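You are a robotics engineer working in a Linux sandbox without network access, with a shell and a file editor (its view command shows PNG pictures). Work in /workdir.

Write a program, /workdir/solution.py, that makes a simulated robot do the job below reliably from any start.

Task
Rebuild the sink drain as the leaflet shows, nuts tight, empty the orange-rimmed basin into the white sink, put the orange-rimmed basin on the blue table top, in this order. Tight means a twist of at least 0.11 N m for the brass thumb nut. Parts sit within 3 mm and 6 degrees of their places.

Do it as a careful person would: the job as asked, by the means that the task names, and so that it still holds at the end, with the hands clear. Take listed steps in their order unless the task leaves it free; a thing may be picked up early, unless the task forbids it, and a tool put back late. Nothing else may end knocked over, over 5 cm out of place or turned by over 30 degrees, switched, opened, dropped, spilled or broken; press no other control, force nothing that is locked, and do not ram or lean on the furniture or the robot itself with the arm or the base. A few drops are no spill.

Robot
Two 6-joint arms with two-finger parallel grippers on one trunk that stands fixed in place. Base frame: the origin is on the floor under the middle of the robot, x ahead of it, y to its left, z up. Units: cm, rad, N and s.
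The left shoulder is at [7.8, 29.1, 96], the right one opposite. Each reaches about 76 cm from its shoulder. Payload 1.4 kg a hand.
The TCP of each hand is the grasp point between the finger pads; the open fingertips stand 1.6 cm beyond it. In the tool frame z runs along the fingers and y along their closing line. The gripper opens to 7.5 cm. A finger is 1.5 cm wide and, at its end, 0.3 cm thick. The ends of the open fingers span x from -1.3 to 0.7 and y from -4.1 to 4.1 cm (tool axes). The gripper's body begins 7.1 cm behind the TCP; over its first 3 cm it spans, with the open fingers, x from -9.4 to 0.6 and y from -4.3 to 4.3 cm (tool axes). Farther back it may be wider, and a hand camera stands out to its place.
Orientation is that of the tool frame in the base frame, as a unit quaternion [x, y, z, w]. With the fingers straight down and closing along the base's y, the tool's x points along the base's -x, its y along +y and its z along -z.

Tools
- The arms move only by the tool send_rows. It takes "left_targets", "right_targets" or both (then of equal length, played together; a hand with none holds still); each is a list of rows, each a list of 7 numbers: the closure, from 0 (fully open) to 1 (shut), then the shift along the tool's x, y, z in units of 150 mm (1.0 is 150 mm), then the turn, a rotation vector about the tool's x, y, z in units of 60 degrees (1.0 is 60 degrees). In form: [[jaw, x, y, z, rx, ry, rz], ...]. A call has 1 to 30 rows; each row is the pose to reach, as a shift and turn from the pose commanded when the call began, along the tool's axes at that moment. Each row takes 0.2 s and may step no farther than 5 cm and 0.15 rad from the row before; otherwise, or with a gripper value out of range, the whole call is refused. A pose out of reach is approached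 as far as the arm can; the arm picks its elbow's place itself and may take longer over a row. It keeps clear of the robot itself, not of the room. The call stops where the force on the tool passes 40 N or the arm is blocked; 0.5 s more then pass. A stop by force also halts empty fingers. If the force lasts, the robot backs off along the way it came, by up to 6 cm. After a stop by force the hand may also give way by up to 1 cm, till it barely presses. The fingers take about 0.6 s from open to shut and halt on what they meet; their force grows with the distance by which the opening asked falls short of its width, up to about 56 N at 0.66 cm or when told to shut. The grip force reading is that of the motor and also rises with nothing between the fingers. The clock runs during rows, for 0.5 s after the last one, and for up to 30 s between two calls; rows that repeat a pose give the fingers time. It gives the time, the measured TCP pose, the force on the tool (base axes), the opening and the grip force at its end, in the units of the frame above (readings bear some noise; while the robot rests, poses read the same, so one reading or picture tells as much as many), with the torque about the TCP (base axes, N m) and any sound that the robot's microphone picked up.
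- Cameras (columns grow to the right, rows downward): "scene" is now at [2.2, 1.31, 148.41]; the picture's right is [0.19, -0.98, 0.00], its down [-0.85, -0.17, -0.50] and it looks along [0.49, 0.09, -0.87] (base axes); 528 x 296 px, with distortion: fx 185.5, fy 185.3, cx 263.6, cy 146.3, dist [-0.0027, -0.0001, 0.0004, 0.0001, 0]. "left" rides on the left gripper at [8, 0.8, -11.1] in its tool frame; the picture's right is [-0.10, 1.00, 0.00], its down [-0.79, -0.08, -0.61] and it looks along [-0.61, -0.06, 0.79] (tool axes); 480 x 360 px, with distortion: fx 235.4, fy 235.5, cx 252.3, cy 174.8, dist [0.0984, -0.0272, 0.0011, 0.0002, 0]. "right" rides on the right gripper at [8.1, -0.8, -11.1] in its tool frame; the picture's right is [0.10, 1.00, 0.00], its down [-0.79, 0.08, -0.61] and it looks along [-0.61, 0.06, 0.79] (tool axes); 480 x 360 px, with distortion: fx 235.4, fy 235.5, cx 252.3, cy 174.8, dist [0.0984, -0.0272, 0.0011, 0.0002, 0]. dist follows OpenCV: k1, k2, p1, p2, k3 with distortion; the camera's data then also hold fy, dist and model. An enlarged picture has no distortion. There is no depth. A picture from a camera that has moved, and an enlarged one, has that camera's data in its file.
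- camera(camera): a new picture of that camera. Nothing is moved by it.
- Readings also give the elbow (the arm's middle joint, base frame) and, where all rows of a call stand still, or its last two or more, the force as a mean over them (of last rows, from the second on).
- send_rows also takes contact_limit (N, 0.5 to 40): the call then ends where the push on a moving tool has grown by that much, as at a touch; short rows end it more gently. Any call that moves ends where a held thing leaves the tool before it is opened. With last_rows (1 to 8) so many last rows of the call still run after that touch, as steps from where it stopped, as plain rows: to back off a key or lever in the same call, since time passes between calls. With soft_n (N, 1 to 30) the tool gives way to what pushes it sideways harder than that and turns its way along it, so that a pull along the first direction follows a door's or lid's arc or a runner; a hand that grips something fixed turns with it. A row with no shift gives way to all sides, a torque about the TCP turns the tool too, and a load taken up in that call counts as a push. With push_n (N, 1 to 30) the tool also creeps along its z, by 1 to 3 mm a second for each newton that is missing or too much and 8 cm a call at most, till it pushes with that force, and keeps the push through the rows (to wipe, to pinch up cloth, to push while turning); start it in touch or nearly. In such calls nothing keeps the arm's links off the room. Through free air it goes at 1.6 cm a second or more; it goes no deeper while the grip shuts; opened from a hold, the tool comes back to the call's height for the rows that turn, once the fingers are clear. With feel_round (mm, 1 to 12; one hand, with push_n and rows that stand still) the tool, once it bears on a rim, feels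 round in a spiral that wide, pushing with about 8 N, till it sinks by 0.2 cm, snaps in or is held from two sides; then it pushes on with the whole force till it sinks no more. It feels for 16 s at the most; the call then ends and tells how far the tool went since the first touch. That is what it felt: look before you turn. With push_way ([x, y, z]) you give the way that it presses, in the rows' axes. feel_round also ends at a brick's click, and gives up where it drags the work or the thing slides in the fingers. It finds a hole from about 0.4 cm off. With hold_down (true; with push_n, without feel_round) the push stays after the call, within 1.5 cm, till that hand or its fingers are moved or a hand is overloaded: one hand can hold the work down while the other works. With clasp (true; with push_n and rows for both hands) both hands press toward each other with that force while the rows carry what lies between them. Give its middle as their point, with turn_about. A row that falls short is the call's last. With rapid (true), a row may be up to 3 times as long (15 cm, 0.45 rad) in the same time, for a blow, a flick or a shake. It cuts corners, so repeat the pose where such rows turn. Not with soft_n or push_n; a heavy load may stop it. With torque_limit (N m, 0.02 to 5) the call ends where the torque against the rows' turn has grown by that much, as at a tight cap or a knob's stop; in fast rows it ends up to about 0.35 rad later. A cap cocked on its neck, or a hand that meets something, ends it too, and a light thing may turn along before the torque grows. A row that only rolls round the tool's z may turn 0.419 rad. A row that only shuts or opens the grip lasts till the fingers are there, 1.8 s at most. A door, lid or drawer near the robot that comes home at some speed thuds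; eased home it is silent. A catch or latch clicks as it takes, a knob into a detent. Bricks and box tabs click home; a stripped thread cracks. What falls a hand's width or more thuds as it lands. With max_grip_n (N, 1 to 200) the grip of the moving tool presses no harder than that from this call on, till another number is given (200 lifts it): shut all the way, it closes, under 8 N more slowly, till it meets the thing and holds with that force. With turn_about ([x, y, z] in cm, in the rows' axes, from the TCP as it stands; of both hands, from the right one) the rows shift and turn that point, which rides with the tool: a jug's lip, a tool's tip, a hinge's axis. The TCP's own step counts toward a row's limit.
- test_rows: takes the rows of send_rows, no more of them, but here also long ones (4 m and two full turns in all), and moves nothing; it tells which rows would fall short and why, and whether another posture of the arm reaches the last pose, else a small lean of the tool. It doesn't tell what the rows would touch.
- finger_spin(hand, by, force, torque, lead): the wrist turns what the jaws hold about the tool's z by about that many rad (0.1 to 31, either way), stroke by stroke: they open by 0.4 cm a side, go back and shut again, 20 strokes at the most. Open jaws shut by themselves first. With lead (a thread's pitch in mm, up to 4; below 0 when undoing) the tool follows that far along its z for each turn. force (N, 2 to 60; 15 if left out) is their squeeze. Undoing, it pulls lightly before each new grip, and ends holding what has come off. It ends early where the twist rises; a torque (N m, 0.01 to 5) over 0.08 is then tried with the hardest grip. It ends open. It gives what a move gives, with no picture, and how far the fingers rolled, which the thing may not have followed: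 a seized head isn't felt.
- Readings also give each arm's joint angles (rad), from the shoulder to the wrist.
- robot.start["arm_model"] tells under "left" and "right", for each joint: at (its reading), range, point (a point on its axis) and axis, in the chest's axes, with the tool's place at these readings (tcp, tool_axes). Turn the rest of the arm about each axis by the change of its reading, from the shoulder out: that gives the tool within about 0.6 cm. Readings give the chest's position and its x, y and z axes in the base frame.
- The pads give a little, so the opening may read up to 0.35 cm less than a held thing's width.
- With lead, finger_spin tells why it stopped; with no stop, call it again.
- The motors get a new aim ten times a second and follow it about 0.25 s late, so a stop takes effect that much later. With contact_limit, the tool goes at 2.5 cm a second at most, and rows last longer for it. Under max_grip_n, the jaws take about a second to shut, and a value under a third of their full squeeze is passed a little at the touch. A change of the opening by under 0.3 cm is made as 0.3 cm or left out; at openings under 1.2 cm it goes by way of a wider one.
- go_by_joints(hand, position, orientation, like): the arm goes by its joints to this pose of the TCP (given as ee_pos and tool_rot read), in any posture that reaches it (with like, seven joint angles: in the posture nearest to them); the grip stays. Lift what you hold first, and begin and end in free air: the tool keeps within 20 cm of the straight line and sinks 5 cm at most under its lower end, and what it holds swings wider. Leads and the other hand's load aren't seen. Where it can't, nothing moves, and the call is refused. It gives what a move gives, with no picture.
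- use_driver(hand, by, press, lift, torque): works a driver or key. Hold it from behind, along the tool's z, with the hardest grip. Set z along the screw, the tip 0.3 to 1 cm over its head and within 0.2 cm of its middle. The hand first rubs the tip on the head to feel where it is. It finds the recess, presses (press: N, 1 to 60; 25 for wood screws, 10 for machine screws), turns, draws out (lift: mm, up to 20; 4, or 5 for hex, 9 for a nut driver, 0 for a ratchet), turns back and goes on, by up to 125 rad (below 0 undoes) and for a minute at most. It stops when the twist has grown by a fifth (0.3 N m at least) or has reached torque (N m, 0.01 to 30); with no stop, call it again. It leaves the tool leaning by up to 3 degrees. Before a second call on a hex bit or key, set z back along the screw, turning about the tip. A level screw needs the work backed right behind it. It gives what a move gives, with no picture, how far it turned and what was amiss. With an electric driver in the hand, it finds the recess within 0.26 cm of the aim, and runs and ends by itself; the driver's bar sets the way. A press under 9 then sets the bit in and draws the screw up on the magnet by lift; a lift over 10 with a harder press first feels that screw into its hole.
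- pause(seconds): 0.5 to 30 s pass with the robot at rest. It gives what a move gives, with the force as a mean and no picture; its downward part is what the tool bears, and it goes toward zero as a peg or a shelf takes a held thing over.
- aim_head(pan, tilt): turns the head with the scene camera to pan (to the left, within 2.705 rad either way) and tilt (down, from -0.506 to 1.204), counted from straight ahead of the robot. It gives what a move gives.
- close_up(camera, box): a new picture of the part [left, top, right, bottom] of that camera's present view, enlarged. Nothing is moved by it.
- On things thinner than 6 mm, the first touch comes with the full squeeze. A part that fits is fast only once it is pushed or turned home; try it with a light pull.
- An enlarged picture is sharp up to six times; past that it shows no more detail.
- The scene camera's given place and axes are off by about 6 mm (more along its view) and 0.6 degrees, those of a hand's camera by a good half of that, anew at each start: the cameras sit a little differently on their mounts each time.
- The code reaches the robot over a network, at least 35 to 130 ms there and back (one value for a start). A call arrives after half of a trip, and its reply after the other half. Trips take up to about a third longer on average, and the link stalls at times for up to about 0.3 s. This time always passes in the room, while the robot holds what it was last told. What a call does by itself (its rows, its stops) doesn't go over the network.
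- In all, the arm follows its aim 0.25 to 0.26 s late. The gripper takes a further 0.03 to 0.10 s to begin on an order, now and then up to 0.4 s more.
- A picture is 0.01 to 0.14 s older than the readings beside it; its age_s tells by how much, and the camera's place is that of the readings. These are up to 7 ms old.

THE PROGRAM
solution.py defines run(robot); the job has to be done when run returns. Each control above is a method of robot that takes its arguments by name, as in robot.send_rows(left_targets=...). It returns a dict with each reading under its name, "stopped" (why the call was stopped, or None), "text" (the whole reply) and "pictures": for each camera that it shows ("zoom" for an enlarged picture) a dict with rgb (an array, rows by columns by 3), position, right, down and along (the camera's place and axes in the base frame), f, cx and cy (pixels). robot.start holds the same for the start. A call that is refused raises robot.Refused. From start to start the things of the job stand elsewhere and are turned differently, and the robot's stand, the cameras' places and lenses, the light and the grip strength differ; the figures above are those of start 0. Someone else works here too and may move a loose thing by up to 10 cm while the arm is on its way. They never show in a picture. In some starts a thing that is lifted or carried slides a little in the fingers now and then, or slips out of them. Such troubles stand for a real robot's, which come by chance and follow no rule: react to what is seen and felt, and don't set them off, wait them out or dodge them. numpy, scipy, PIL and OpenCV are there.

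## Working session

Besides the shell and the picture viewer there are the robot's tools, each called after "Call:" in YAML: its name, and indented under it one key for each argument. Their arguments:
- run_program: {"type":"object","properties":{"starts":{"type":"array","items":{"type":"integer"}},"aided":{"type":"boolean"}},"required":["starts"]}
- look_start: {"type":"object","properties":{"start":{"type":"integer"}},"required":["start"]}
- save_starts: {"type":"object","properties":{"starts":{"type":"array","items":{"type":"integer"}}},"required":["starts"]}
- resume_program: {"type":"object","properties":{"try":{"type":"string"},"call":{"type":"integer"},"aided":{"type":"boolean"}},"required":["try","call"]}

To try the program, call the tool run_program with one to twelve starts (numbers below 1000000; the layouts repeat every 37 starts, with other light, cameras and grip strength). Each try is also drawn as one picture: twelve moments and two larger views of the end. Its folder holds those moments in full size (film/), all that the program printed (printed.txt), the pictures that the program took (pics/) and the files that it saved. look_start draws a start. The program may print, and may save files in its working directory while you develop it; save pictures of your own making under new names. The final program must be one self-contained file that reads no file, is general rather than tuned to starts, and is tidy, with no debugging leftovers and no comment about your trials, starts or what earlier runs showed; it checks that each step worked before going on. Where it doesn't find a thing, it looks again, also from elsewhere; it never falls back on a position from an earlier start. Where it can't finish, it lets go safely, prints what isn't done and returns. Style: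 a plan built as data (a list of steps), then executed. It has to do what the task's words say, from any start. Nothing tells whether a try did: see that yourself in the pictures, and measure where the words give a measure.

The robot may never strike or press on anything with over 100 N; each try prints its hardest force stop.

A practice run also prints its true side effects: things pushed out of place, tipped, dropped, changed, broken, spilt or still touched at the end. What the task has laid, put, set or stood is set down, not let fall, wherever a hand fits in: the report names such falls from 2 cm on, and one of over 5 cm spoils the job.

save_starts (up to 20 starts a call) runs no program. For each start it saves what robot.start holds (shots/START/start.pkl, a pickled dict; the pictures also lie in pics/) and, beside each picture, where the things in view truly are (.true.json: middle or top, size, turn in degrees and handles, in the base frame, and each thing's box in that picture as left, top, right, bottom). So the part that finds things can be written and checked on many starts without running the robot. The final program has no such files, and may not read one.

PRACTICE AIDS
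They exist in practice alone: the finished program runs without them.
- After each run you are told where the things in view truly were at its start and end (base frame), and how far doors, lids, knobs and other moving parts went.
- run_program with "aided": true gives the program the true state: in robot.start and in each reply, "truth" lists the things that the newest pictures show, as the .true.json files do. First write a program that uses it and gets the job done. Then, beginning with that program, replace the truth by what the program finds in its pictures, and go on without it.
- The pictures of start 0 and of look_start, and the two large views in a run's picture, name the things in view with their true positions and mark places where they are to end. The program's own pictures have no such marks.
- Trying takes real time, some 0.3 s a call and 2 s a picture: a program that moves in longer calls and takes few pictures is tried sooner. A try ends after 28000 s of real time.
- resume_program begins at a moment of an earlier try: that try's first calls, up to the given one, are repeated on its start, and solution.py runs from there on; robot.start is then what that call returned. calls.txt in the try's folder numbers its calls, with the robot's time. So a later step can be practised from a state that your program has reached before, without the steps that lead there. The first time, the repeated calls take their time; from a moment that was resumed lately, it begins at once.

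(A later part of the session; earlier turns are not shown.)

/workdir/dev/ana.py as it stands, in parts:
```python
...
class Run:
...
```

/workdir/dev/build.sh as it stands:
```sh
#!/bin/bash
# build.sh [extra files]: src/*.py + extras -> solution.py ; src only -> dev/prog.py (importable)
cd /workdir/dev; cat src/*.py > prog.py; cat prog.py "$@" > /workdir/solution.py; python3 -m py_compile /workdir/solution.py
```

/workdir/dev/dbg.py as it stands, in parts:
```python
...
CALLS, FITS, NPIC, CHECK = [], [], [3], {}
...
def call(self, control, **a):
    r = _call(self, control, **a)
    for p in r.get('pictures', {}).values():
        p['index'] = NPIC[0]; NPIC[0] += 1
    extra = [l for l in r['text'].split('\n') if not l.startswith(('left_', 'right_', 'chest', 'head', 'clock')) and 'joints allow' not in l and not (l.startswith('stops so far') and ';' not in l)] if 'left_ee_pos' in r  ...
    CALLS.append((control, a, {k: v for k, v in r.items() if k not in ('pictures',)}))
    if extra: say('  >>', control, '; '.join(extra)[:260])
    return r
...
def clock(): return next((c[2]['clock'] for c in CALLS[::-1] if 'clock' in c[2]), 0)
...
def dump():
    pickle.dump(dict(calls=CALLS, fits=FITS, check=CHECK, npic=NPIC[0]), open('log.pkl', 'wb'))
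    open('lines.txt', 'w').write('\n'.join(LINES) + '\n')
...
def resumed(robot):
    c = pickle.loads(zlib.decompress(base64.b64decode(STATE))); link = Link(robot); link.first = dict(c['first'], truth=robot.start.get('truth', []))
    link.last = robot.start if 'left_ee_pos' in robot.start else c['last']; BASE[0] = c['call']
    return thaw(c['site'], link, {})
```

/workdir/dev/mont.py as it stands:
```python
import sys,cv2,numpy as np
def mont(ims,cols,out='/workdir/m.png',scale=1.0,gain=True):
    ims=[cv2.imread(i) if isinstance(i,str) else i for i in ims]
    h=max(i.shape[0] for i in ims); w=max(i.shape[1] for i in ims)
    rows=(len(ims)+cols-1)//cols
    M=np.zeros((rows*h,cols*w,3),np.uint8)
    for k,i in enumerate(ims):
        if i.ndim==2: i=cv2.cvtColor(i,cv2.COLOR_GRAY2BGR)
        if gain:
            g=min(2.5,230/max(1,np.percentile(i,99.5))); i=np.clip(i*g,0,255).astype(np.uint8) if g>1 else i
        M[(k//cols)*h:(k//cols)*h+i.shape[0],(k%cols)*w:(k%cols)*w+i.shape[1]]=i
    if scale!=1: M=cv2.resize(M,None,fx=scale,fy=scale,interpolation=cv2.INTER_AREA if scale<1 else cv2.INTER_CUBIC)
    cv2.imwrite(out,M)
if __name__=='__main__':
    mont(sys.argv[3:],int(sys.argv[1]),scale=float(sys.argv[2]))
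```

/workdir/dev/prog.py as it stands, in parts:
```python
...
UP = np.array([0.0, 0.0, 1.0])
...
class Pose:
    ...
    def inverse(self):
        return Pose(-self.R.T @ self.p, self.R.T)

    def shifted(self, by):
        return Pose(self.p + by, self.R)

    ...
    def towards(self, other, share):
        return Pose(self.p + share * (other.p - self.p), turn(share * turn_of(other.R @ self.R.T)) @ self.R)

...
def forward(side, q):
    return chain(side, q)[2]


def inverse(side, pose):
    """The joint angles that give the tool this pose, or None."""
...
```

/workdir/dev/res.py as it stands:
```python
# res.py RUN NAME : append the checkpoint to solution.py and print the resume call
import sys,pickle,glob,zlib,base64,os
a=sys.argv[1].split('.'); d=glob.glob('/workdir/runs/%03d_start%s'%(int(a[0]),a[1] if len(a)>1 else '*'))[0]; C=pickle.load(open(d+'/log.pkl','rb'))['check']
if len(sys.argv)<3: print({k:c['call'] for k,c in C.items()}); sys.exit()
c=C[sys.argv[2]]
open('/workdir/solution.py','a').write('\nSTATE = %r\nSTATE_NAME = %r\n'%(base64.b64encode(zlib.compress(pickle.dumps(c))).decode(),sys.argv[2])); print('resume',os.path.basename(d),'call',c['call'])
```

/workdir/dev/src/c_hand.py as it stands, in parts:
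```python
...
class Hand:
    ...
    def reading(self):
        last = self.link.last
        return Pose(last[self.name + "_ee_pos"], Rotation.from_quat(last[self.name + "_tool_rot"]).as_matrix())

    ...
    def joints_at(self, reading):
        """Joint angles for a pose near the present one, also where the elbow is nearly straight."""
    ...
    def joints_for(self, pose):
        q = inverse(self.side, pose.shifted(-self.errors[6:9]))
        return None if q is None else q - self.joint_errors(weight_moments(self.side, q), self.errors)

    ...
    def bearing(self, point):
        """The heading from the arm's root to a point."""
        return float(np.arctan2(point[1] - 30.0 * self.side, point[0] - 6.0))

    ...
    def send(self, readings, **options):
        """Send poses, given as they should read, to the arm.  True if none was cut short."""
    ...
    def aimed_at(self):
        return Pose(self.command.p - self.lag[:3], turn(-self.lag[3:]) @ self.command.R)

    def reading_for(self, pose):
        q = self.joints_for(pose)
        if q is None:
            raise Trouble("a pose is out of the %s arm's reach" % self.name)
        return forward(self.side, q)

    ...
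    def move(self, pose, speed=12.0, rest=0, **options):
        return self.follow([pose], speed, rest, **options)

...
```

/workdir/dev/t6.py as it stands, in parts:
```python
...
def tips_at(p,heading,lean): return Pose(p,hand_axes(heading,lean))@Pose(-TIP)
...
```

View /workdir/m.png

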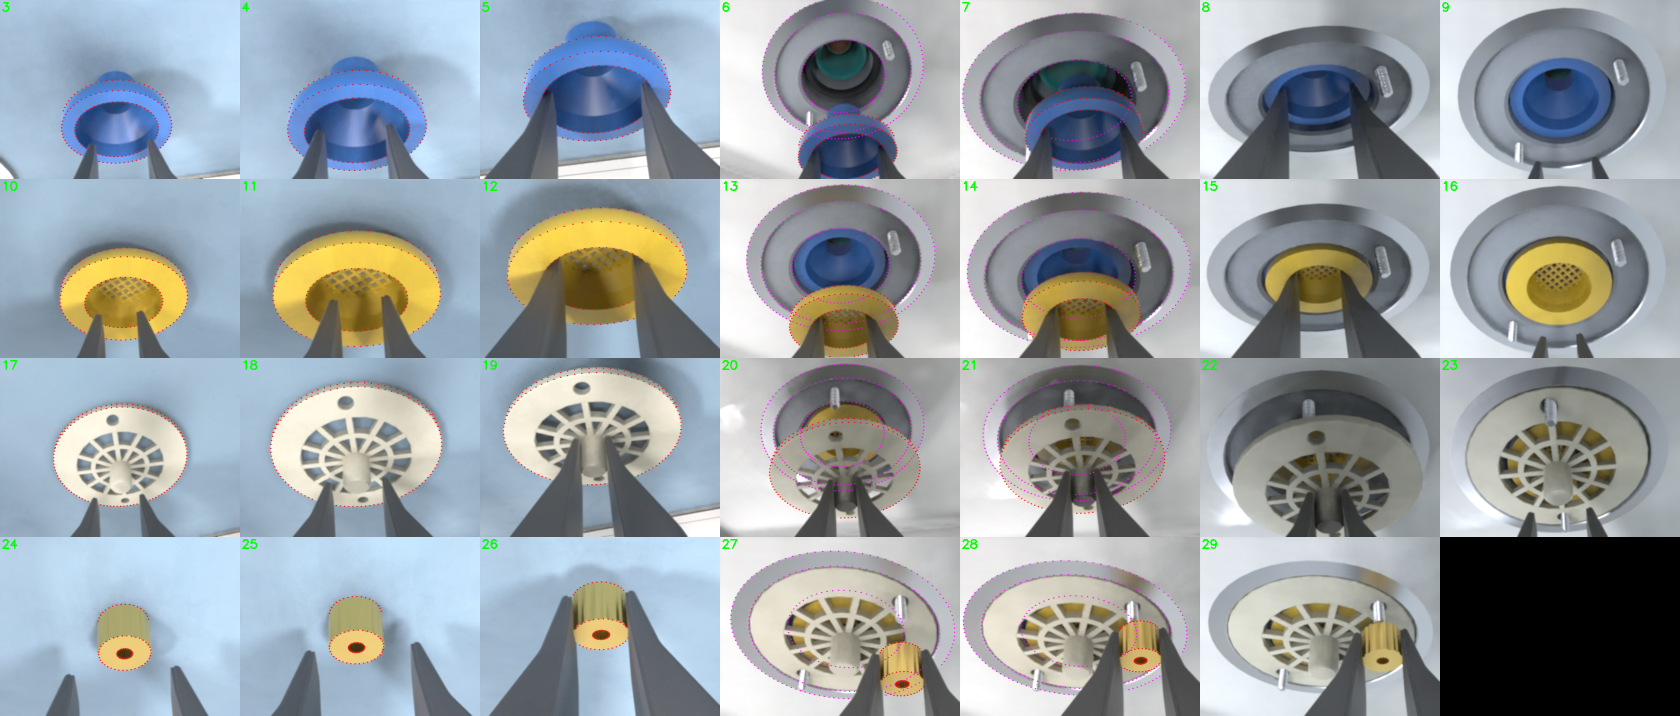

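```bash
cd /workdir/dev
cat > t8.py <<'EOF'
def run(robot):
    try:
        s=resumed(robot); h=s.left; out=[]
        def go(Q,tag,**o):
            h.lag[:]=0; h.send([forward(1,q) for q in Q],**o); out.append((tag,np.array(Q),h.joints_at(h.reading()),clock()))
        for place,(p,hd) in enumerate(((s.drain+[0,0,5],0),(s.drain+[-9,5,5],0.3))):
            P=tips_at(p,h.bearing(p)+hd,0.36); h.lag[:]=0; h.move(P); q0=h.joints_for(P); rng=np.random.default_rng(place)
            go([q0],'start')
            for k in range(3): s.link.call('pause',seconds=1.0); out.append(('pause',q0[None],h.joints_at(h.reading()),clock()))
            sg=np.array([1,1,-1,1,1,1])*np.array([.6,1,1.5,1.5,1,1])
            for k in list(range(1,8))+list(range(6,-8,-1))+list(range(-6,1)): go([q0+sg*0.004*k],'stair')
            for k in range(8):
                t=q0+rng.normal(size=6)*0.015; go([t],'jump'); go([t+sg*a*0.001 for a in (16,16,-13,-13,10,10,-7,-7,4,4,0)],'dither')
            for speed in (0.5,1.5,4):
                for k in range(2):
                    for z in (-1.5,0):
                        a=h.aimed_at(); b=h.reading_for(P.shifted(UP*z)); n=int(1.5/speed/.2)+1
                        go([inverse(1,a.towards(b,(i+1)/n)) for i in range(n)],'line%.1f'%speed)
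        CHECK['out']=out
    except Exception: print(traceback.format_exc()[-600:])
    finally: dump()
EOF
./build.sh dbg.py t6.py t8.py; python3 res.py 12.1 cal
```

```text
resume 012_start1 call 52
```

Call:
resume_program:
  try: "012_start1"
  call: 52

```text
start 1: the program ran to its end; ended at 247 s after 122 calls; force stops 0; side effects: none; picture: runs/017_start1/film.png
truly, at the start (base frame, cm): teal trap cup middle [49.6, 16.8, 76.0], turned -38.0 degrees; orange float ball middle [44.6, 33.5, 75.1], turned -16.0 degrees; black seal ring middle [40.5, 25.5, 74.4], turned 169.0 degrees; blue dip funnel middle [58.5, 22.4, 75.7], turned -53.0 degrees; yellow hair sieve middle [39.5, 48.7, 74.7], turned 149.0 degrees; cream drain grate middle [55.4, 37.0, 75.1], turned -18.0 degrees; brass thumb nut middle [36.7, 35.5, 74.7], turned -50.0 degrees; brass thumb nut middle [31.3, 21.0, 74.7], turned -17.0 degrees; orange-rimmed basin middle [52.6, -47.5, 79.8], turned -40.0 degrees; blue table top top [57.9, -5.0, 74.0], turned -90.0 degrees; grey ball rest middle [30.9, 28.0, 74.2], turned -90.0 degrees
truly, at the end (base frame, cm): yellow hair sieve middle [39.5, 48.7, 74.7], turned 149.0 degrees; cream drain grate middle [55.4, 37.0, 75.1], turned -18.0 degrees; brass thumb nut middle [31.3, 21.0, 74.7], turned -17.0 degrees; orange-rimmed basin middle [52.6, -47.5, 79.8], turned -40.0 degrees
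```

```bash
cd /workdir/dev; cat > c1.py <<'EOF'
from ana import *
R=Run(17); O=R.check['out']
n=len(O)//2
for a,b in zip(O[:n],O[n:]):
    s=''
    for (tag,Q,q,t),q0 in ((a,O[0][1][-1]),(b,O[n][1][-1])):
        f=lambda x:' '.join('%3d'%round(v*1e3) for v in x)
        s+='%-7s'%tag+(' c%3d'%round((Q[-1][1]-q0[1])*1e3))+' lag '+f(q-Q[-1])+' xyz '+' '.join('%3d'%round(v*100) for v in forward(1,q).p-forward(1,Q[-1]).p)+' | '
    print(s)
EOF
python3 c1.py
```

```text
start   c  0 lag   6  -7   6 -12   1   2 xyz  -1 -40  24 | start   c  0 lag   2  12 -12   9  -3   0 xyz  -9  -7 -25 | 
pause   c  0 lag   6  -8   8 -13   1   2 xyz  -2 -39  23 | pause   c  0 lag   2  12 -12   9  -3   0 xyz  -9  -7 -25 | 
pause   c  0 lag   6  -8   9 -14   1   2 xyz  -2 -37  22 | pause   c  0 lag   2  12 -12   9  -3   0 xyz  -9  -7 -25 | 
pause   c  0 lag   5  -7   6 -11   0   2 xyz  -3 -36  21 | pause   c  0 lag   2  11 -11   9  -3   0 xyz -10  -7 -25 | 
stair   c  4 lag   5  -5   3  -1   1  -2 xyz -14 -23  17 | stair   c  4 lag   2   8  -6   3  -2  -3 xyz  -9  -3 -23 | 
stair   c  8 lag   4 -11  12  -8   2   0 xyz  -5 -16  27 | stair   c  8 lag   0   3   2  -5  -4  -4 xyz  -6   1 -16 | 
stair   c 12 lag   2 -14  15 -12  -2  -4 xyz   4 -16  34 | stair   c 12 lag  -4   0   4  -6  -9  -3 xyz   0   4  -7 | 
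stair   c 16 lag   1   1  -7   2  -3  -2 xyz   7 -15  14 | stair   c 16 lag  -1  -5   5  -7  -1  -4 xyz   6  -2   9 | 
stair   c 20 lag  -2  -5   2  -5  -8  -6 xyz  13 -15  22 | stair   c 20 lag  -3  -6   4  -4   1  -1 xyz  16   3  19 | 
stair   c 24 lag  -2 -11  13 -14  -4   1 xyz  14 -10  25 | stair   c 24 lag  -4  -7   7 -11  -5  -4 xyz  20  -2  19 | 
stair   c 28 lag   1 -10  11  -9   3  -1 xyz   5  -7  24 | stair   c 28 lag  -1  -6   1  -1   0  -7 xyz  14  -1  22 | 
stair   c 24 lag   1   1 -10   7  -1   1 xyz   5 -16  19 | stair   c 24 lag   2  -1  -6   7   4  -2 xyz   6  -8  16 | 
stair   c 20 lag   2   5 -12   6   1   4 xyz   4 -16   5 | stair   c 20 lag   2   2   2  -2   4   1 xyz  -6   3 -12 | 
stair   c 16 lag   3   9 -19  12   4   0 xyz   0 -14  -3 | stair   c 16 lag   2   4   0   1   3   4 xyz -11   4 -17 | 
stair   c 12 lag   3   7  -5   4   4   3 xyz -14  -4 -23 | stair   c 12 lag   3   5  -3   7   3   1 xyz -18   6 -16 | 
stair   c  8 lag   2   7  -3   3   4   5 xyz -12   3 -27 | stair   c  8 lag   2   7  -6   9   5   0 xyz -10  10 -18 | 
stair   c  4 lag   4   7  -2   1   8   0 xyz -15   1 -31 | stair   c  4 lag   1   6   0   5   2   7 xyz -18  14 -23 | 
stair   c  0 lag   6  12  -9   9   9   4 xyz -26  -2 -38 | stair   c  0 lag   1   6   2  -1   1   2 xyz -15  11 -28 | 
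stair   c -4 lag   2   5   2   1   2   7 xyz -20   5 -29 | stair   c -4 lag   3  10  -6   6   5   4 xyz -15   6 -31 | 
stair   c -8 lag   2   4   5   1   5   3 xyz -23  14 -34 | stair   c -8 lag   1   8  -8   7  -1  -2 xyz  -5   0 -19 | 
stair   c-12 lag   0   4   2  -1  -2   0 xyz -15   5 -27 | stair   c-12 lag   3  12 -13  12   3   2 xyz  -8  -5 -25 | 
stair   c-16 lag   3   6  -2   2   3   3 xyz -15  -1 -27 | stair   c-16 lag   3  10 -12  14   6   6 xyz  -9   1 -19 | 
stair   c-20 lag   5  13 -13  12   6   7 xyz -24  -5 -34 | stair   c-20 lag   3   5   4  -4   6   1 xyz -16   8 -27 | 
stair   c-24 lag   2   2   6  -3   1   0 xyz -19   2 -23 | stair   c-24 lag   3   7  -1   1   6   5 xyz -14   4 -25 | 
stair   c-28 lag   2   3  -1   3   7   1 xyz -10   7 -17 | stair   c-28 lag   2   7  -9  10   4   0 xyz  -3   2 -11 | 
stair   c-24 lag   1  -3  12  -6   1  -3 xyz -15  10 -14 | stair   c-24 lag   0   2   0   4  -1  -4 xyz  -9  10 -10 | 
stair   c-20 lag   0  -3   5   2  -1  -6 xyz  -9  12   1 | stair   c-20 lag   1   1  -3   6  -4  -2 xyz  -9  -4   2 | 
stair   c-16 lag  -2  -7  10  -3  -3  -3 xyz  -4  11   9 | stair   c-16 lag  -4  -3   0  -2  -8  -6 xyz  10  -4  13 | 
stair   c-12 lag  -3  -6   3   0  -3  -6 xyz   9   7  20 | stair   c-12 lag  -3  -4   2  -3  -5   0 xyz   8  -3  14 | 
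stair   c -8 lag  -2  -8   4  -2  -1   1 xyz  12   2  29 | stair   c -8 lag  -4  -4   2  -5  -6  -6 xyz  18   0  14 | 
stair   c -4 lag  -2 -14  19 -15  -6  -3 xyz   6  -2  25 | stair   c -4 lag  -3  -7   7  -9  -5  -7 xyz  11   1  15 | 
stair   c  0 lag   2  -8   8  -6  -1  -4 xyz   1 -12  23 | stair   c  0 lag  -3  -5   5  -9  -5  -4 xyz  13  -2  12 | 
jump    c -2 lag  -1  -4   5  -5   4   0 xyz  13   4   9 | jump    c 12 lag  -3  -5  -1   1  -3   0 xyz  14  -3  21 | 
dither  c -2 lag  -1   8 -12  11   0   1 xyz   0   7 -11 | dither  c 12 lag   1   1  -1  -4   2   0 xyz   7 -10  -2 | 
jump    c 14 lag  -3  -5   5   6   0   3 xyz  -5  24  12 | jump    c  9 lag   2   7  -4   0   2   0 xyz  -3  -4 -20 | 
dither  c 14 lag  -2  -1  -4   8   2   3 xyz   6  10  15 | dither  c  9 lag  -1   3  -7   5   2  -1 xyz  13   0   2 | 
jump    c -3 lag   2  14  -7   8  -1   1 xyz -28   9 -55 | jump    c -2 lag   2  12  -8   7   1   1 xyz -13   0 -32 | 
dither  c -3 lag   2  10 -19  17   2   2 xyz  -9  -4  -8 | dither  c -2 lag   1   1  -1   3   1   1 xyz  -7   1  -3 | 
jump    c 16 lag   4  -7  13 -17   5   1 xyz   3 -21   4 | jump    c -4 lag   0   3  -4   3  -2  -4 xyz  -3  -2  -5 | 
dither  c 16 lag   1  -4  10  -8   1   0 xyz  -7  -1  -3 | dither  c -4 lag   1  -3  -2   8  -2  -1 xyz  -8  -2  14 | 
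jump    c  1 lag  -2  -4  28 -15  -3   4 xyz -30  31 -47 | jump    c-28 lag   7   2  10  -5   2   9 xyz -45  -5 -28 | 
dither  c  1 lag   1  -2   7  -2   1  -1 xyz -12   7  -7 | dither  c-28 lag   2   0  -5   7   0  -1 xyz  -3 -11  12 | 
jump    c -3 lag   3   5   0   2  -2  -1 xyz -25  -7 -27 | jump    c-17 lag   1  -9  16 -18  -3  -1 xyz  -6  -4   6 | 
dither  c -3 lag  -1   0  -9   6   1   3 xyz  14  -5  24 | dither  c-17 lag   3  -2  -1   3   1   2 xyz  -9  -9  10 | 
jump    c -2 lag  -1  -1  -4   4   4   1 xyz  14   4  17 | jump    c-25 lag   3   6   1   1   3   2 xyz -22   7 -27 | 
dither  c -2 lag  -1   6 -11  10  -1  -1 xyz   3   6  -3 | dither  c-25 lag   0   3  -1   1   0   1 xyz  -2   4  -9 | 
jump    c 12 lag  -5 -10  10  -7  -7  -3 xyz  18   7  27 | jump    c-14 lag  -3  -6   3  -3  -5  -1 xyz   9  -1  19 | 
dither  c 12 lag   0   2  -7   4   2   0 xyz   6  -3   5 | dither  c-14 lag  -1   5 -12  11  -1  -5 xyz  11  -4   4 | 
line0.5 c 30 lag   4  -8   9  -6   6   0 xyz  -7 -12  18 | line0.5 c 38 lag   0  -7   4  -2   0  -8 xyz   5  -2  21 | 
line0.5 c  0 lag   0   6  10  -9   1  -1 xyz -18  17 -53 | line0.5 c  0 lag   0  11   3 -10  -1  -7 xyz  -8  11 -48 | 
line0.5 c 30 lag   1  -8   7  -5   2   1 xyz   5  -7  25 | line0.5 c 38 lag  -2  -5   0   5   0   1 xyz   7   6  19 | 
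line0.5 c  0 lag   1  10   1  -7   0   0 xyz -11   3 -53 | line0.5 c  0 lag   1   7   1  -1   2   4 xyz -13  11 -30 | 
line1.5 c 30 lag   1  -7   5  -2   1   1 xyz   3  -5  24 | line1.5 c 38 lag   0  -6  -2   6  -1   3 xyz   3  -7  25 | 
line1.5 c  0 lag   2   3   8  -9   1   0 xyz -15   1 -35 | line1.5 c  0 lag   2   4   2   0   0   4 xyz -20   4 -20 | 
line1.5 c 30 lag   2 -10   8  -4   2   0 xyz   2  -9  31 | line1.5 c 38 lag   2  -6   1   7   0   3 xyz -10  -4  20 | 
line1.5 c  0 lag  -1   4  11 -10  -1  -1 xyz -13  15 -44 | line1.5 c  0 lag   0  10  -3  -2   0   3 xyz  -6   5 -35 | 
line4.0 c 30 lag   2 -12  10  -6   2   0 xyz   3 -12  37 | line4.0 c 38 lag   0  -2  -6  10   0   3 xyz   5  -5  19 | 
line4.0 c  0 lag   2   5  15 -14   2   1 xyz -29  11 -63 | line4.0 c  0 lag  -1   8  -2  -3  -1   1 xyz  -1   2 -28 | 
line4.0 c 30 lag   0 -14  11  -5   2   0 xyz   9  -3  44 | line4.0 c 38 lag   3  -4  -7  11   2   4 xyz   0 -19  28 | 
line4.0 c  0 lag  -1   4  12  -7   0  -1 xyz -21  23 -49 | line4.0 c  0 lag   1  15 -10   4   1   5 xyz  -4  -3 -40 | 
```

```bash
cd /workdir; ls dev dev/src; wc -l dev/src/*.py dev/*.py
```

```text
dev:
a1.py
a2.py
a3.py
a4.py
a5.py
a6.py
a7.py
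ana.py
b1.py
b2.py
b3.py
b4.py
b5.py
b6.py
b7.py
b8.py
b9.py
build.sh
c1.py
cm.py
dbg.py
fr.py
kin.py
lib0.py
lib1.py
mk.sh
mont.py
prog.py
res.py
rz.py
src
t1.py
t2.py
t3.py
t4.py
t5.py
t6.py
t7.py
t8.py
vis0.py
vis1.py

dev/src:
a_base.py
b_vision.py
c_hand.py
d_site.py
   253 dev/src/a_base.py
   347 dev/src/b_vision.py
   268 dev/src/c_hand.py
   140 dev/src/d_site.py
    12 dev/a1.py
    36 dev/a2.py
    42 dev/a3.py
    46 dev/a4.py
    26 dev/a5.py
    31 dev/a6.py
    28 dev/a7.py
    35 dev/ana.py
     8 dev/b1.py
    24 dev/b2.py
     7 dev/b3.py
     8 dev/b4.py
    12 dev/b5.py
    32 dev/b6.py
    16 dev/b7.py
    13 dev/b8.py
    10 dev/b9.py
     9 dev/c1.py
    18 dev/cm.py
    81 dev/dbg.py
    42 dev/fr.py
    37 dev/kin.py
    48 dev/lib0.py
    69 dev/lib1.py
    15 dev/mont.py
  1008 dev/prog.py
     6 dev/res.py
    29 dev/rz.py
    25 dev/t1.py
    29 dev/t2.py
    26 dev/t3.py
    24 dev/t4.py
    26 dev/t5.py
    42 dev/t6.py
    13 dev/t7.py
    21 dev/t8.py
    33 dev/vis0.py
    32 dev/vis1.py
  3027 total
```

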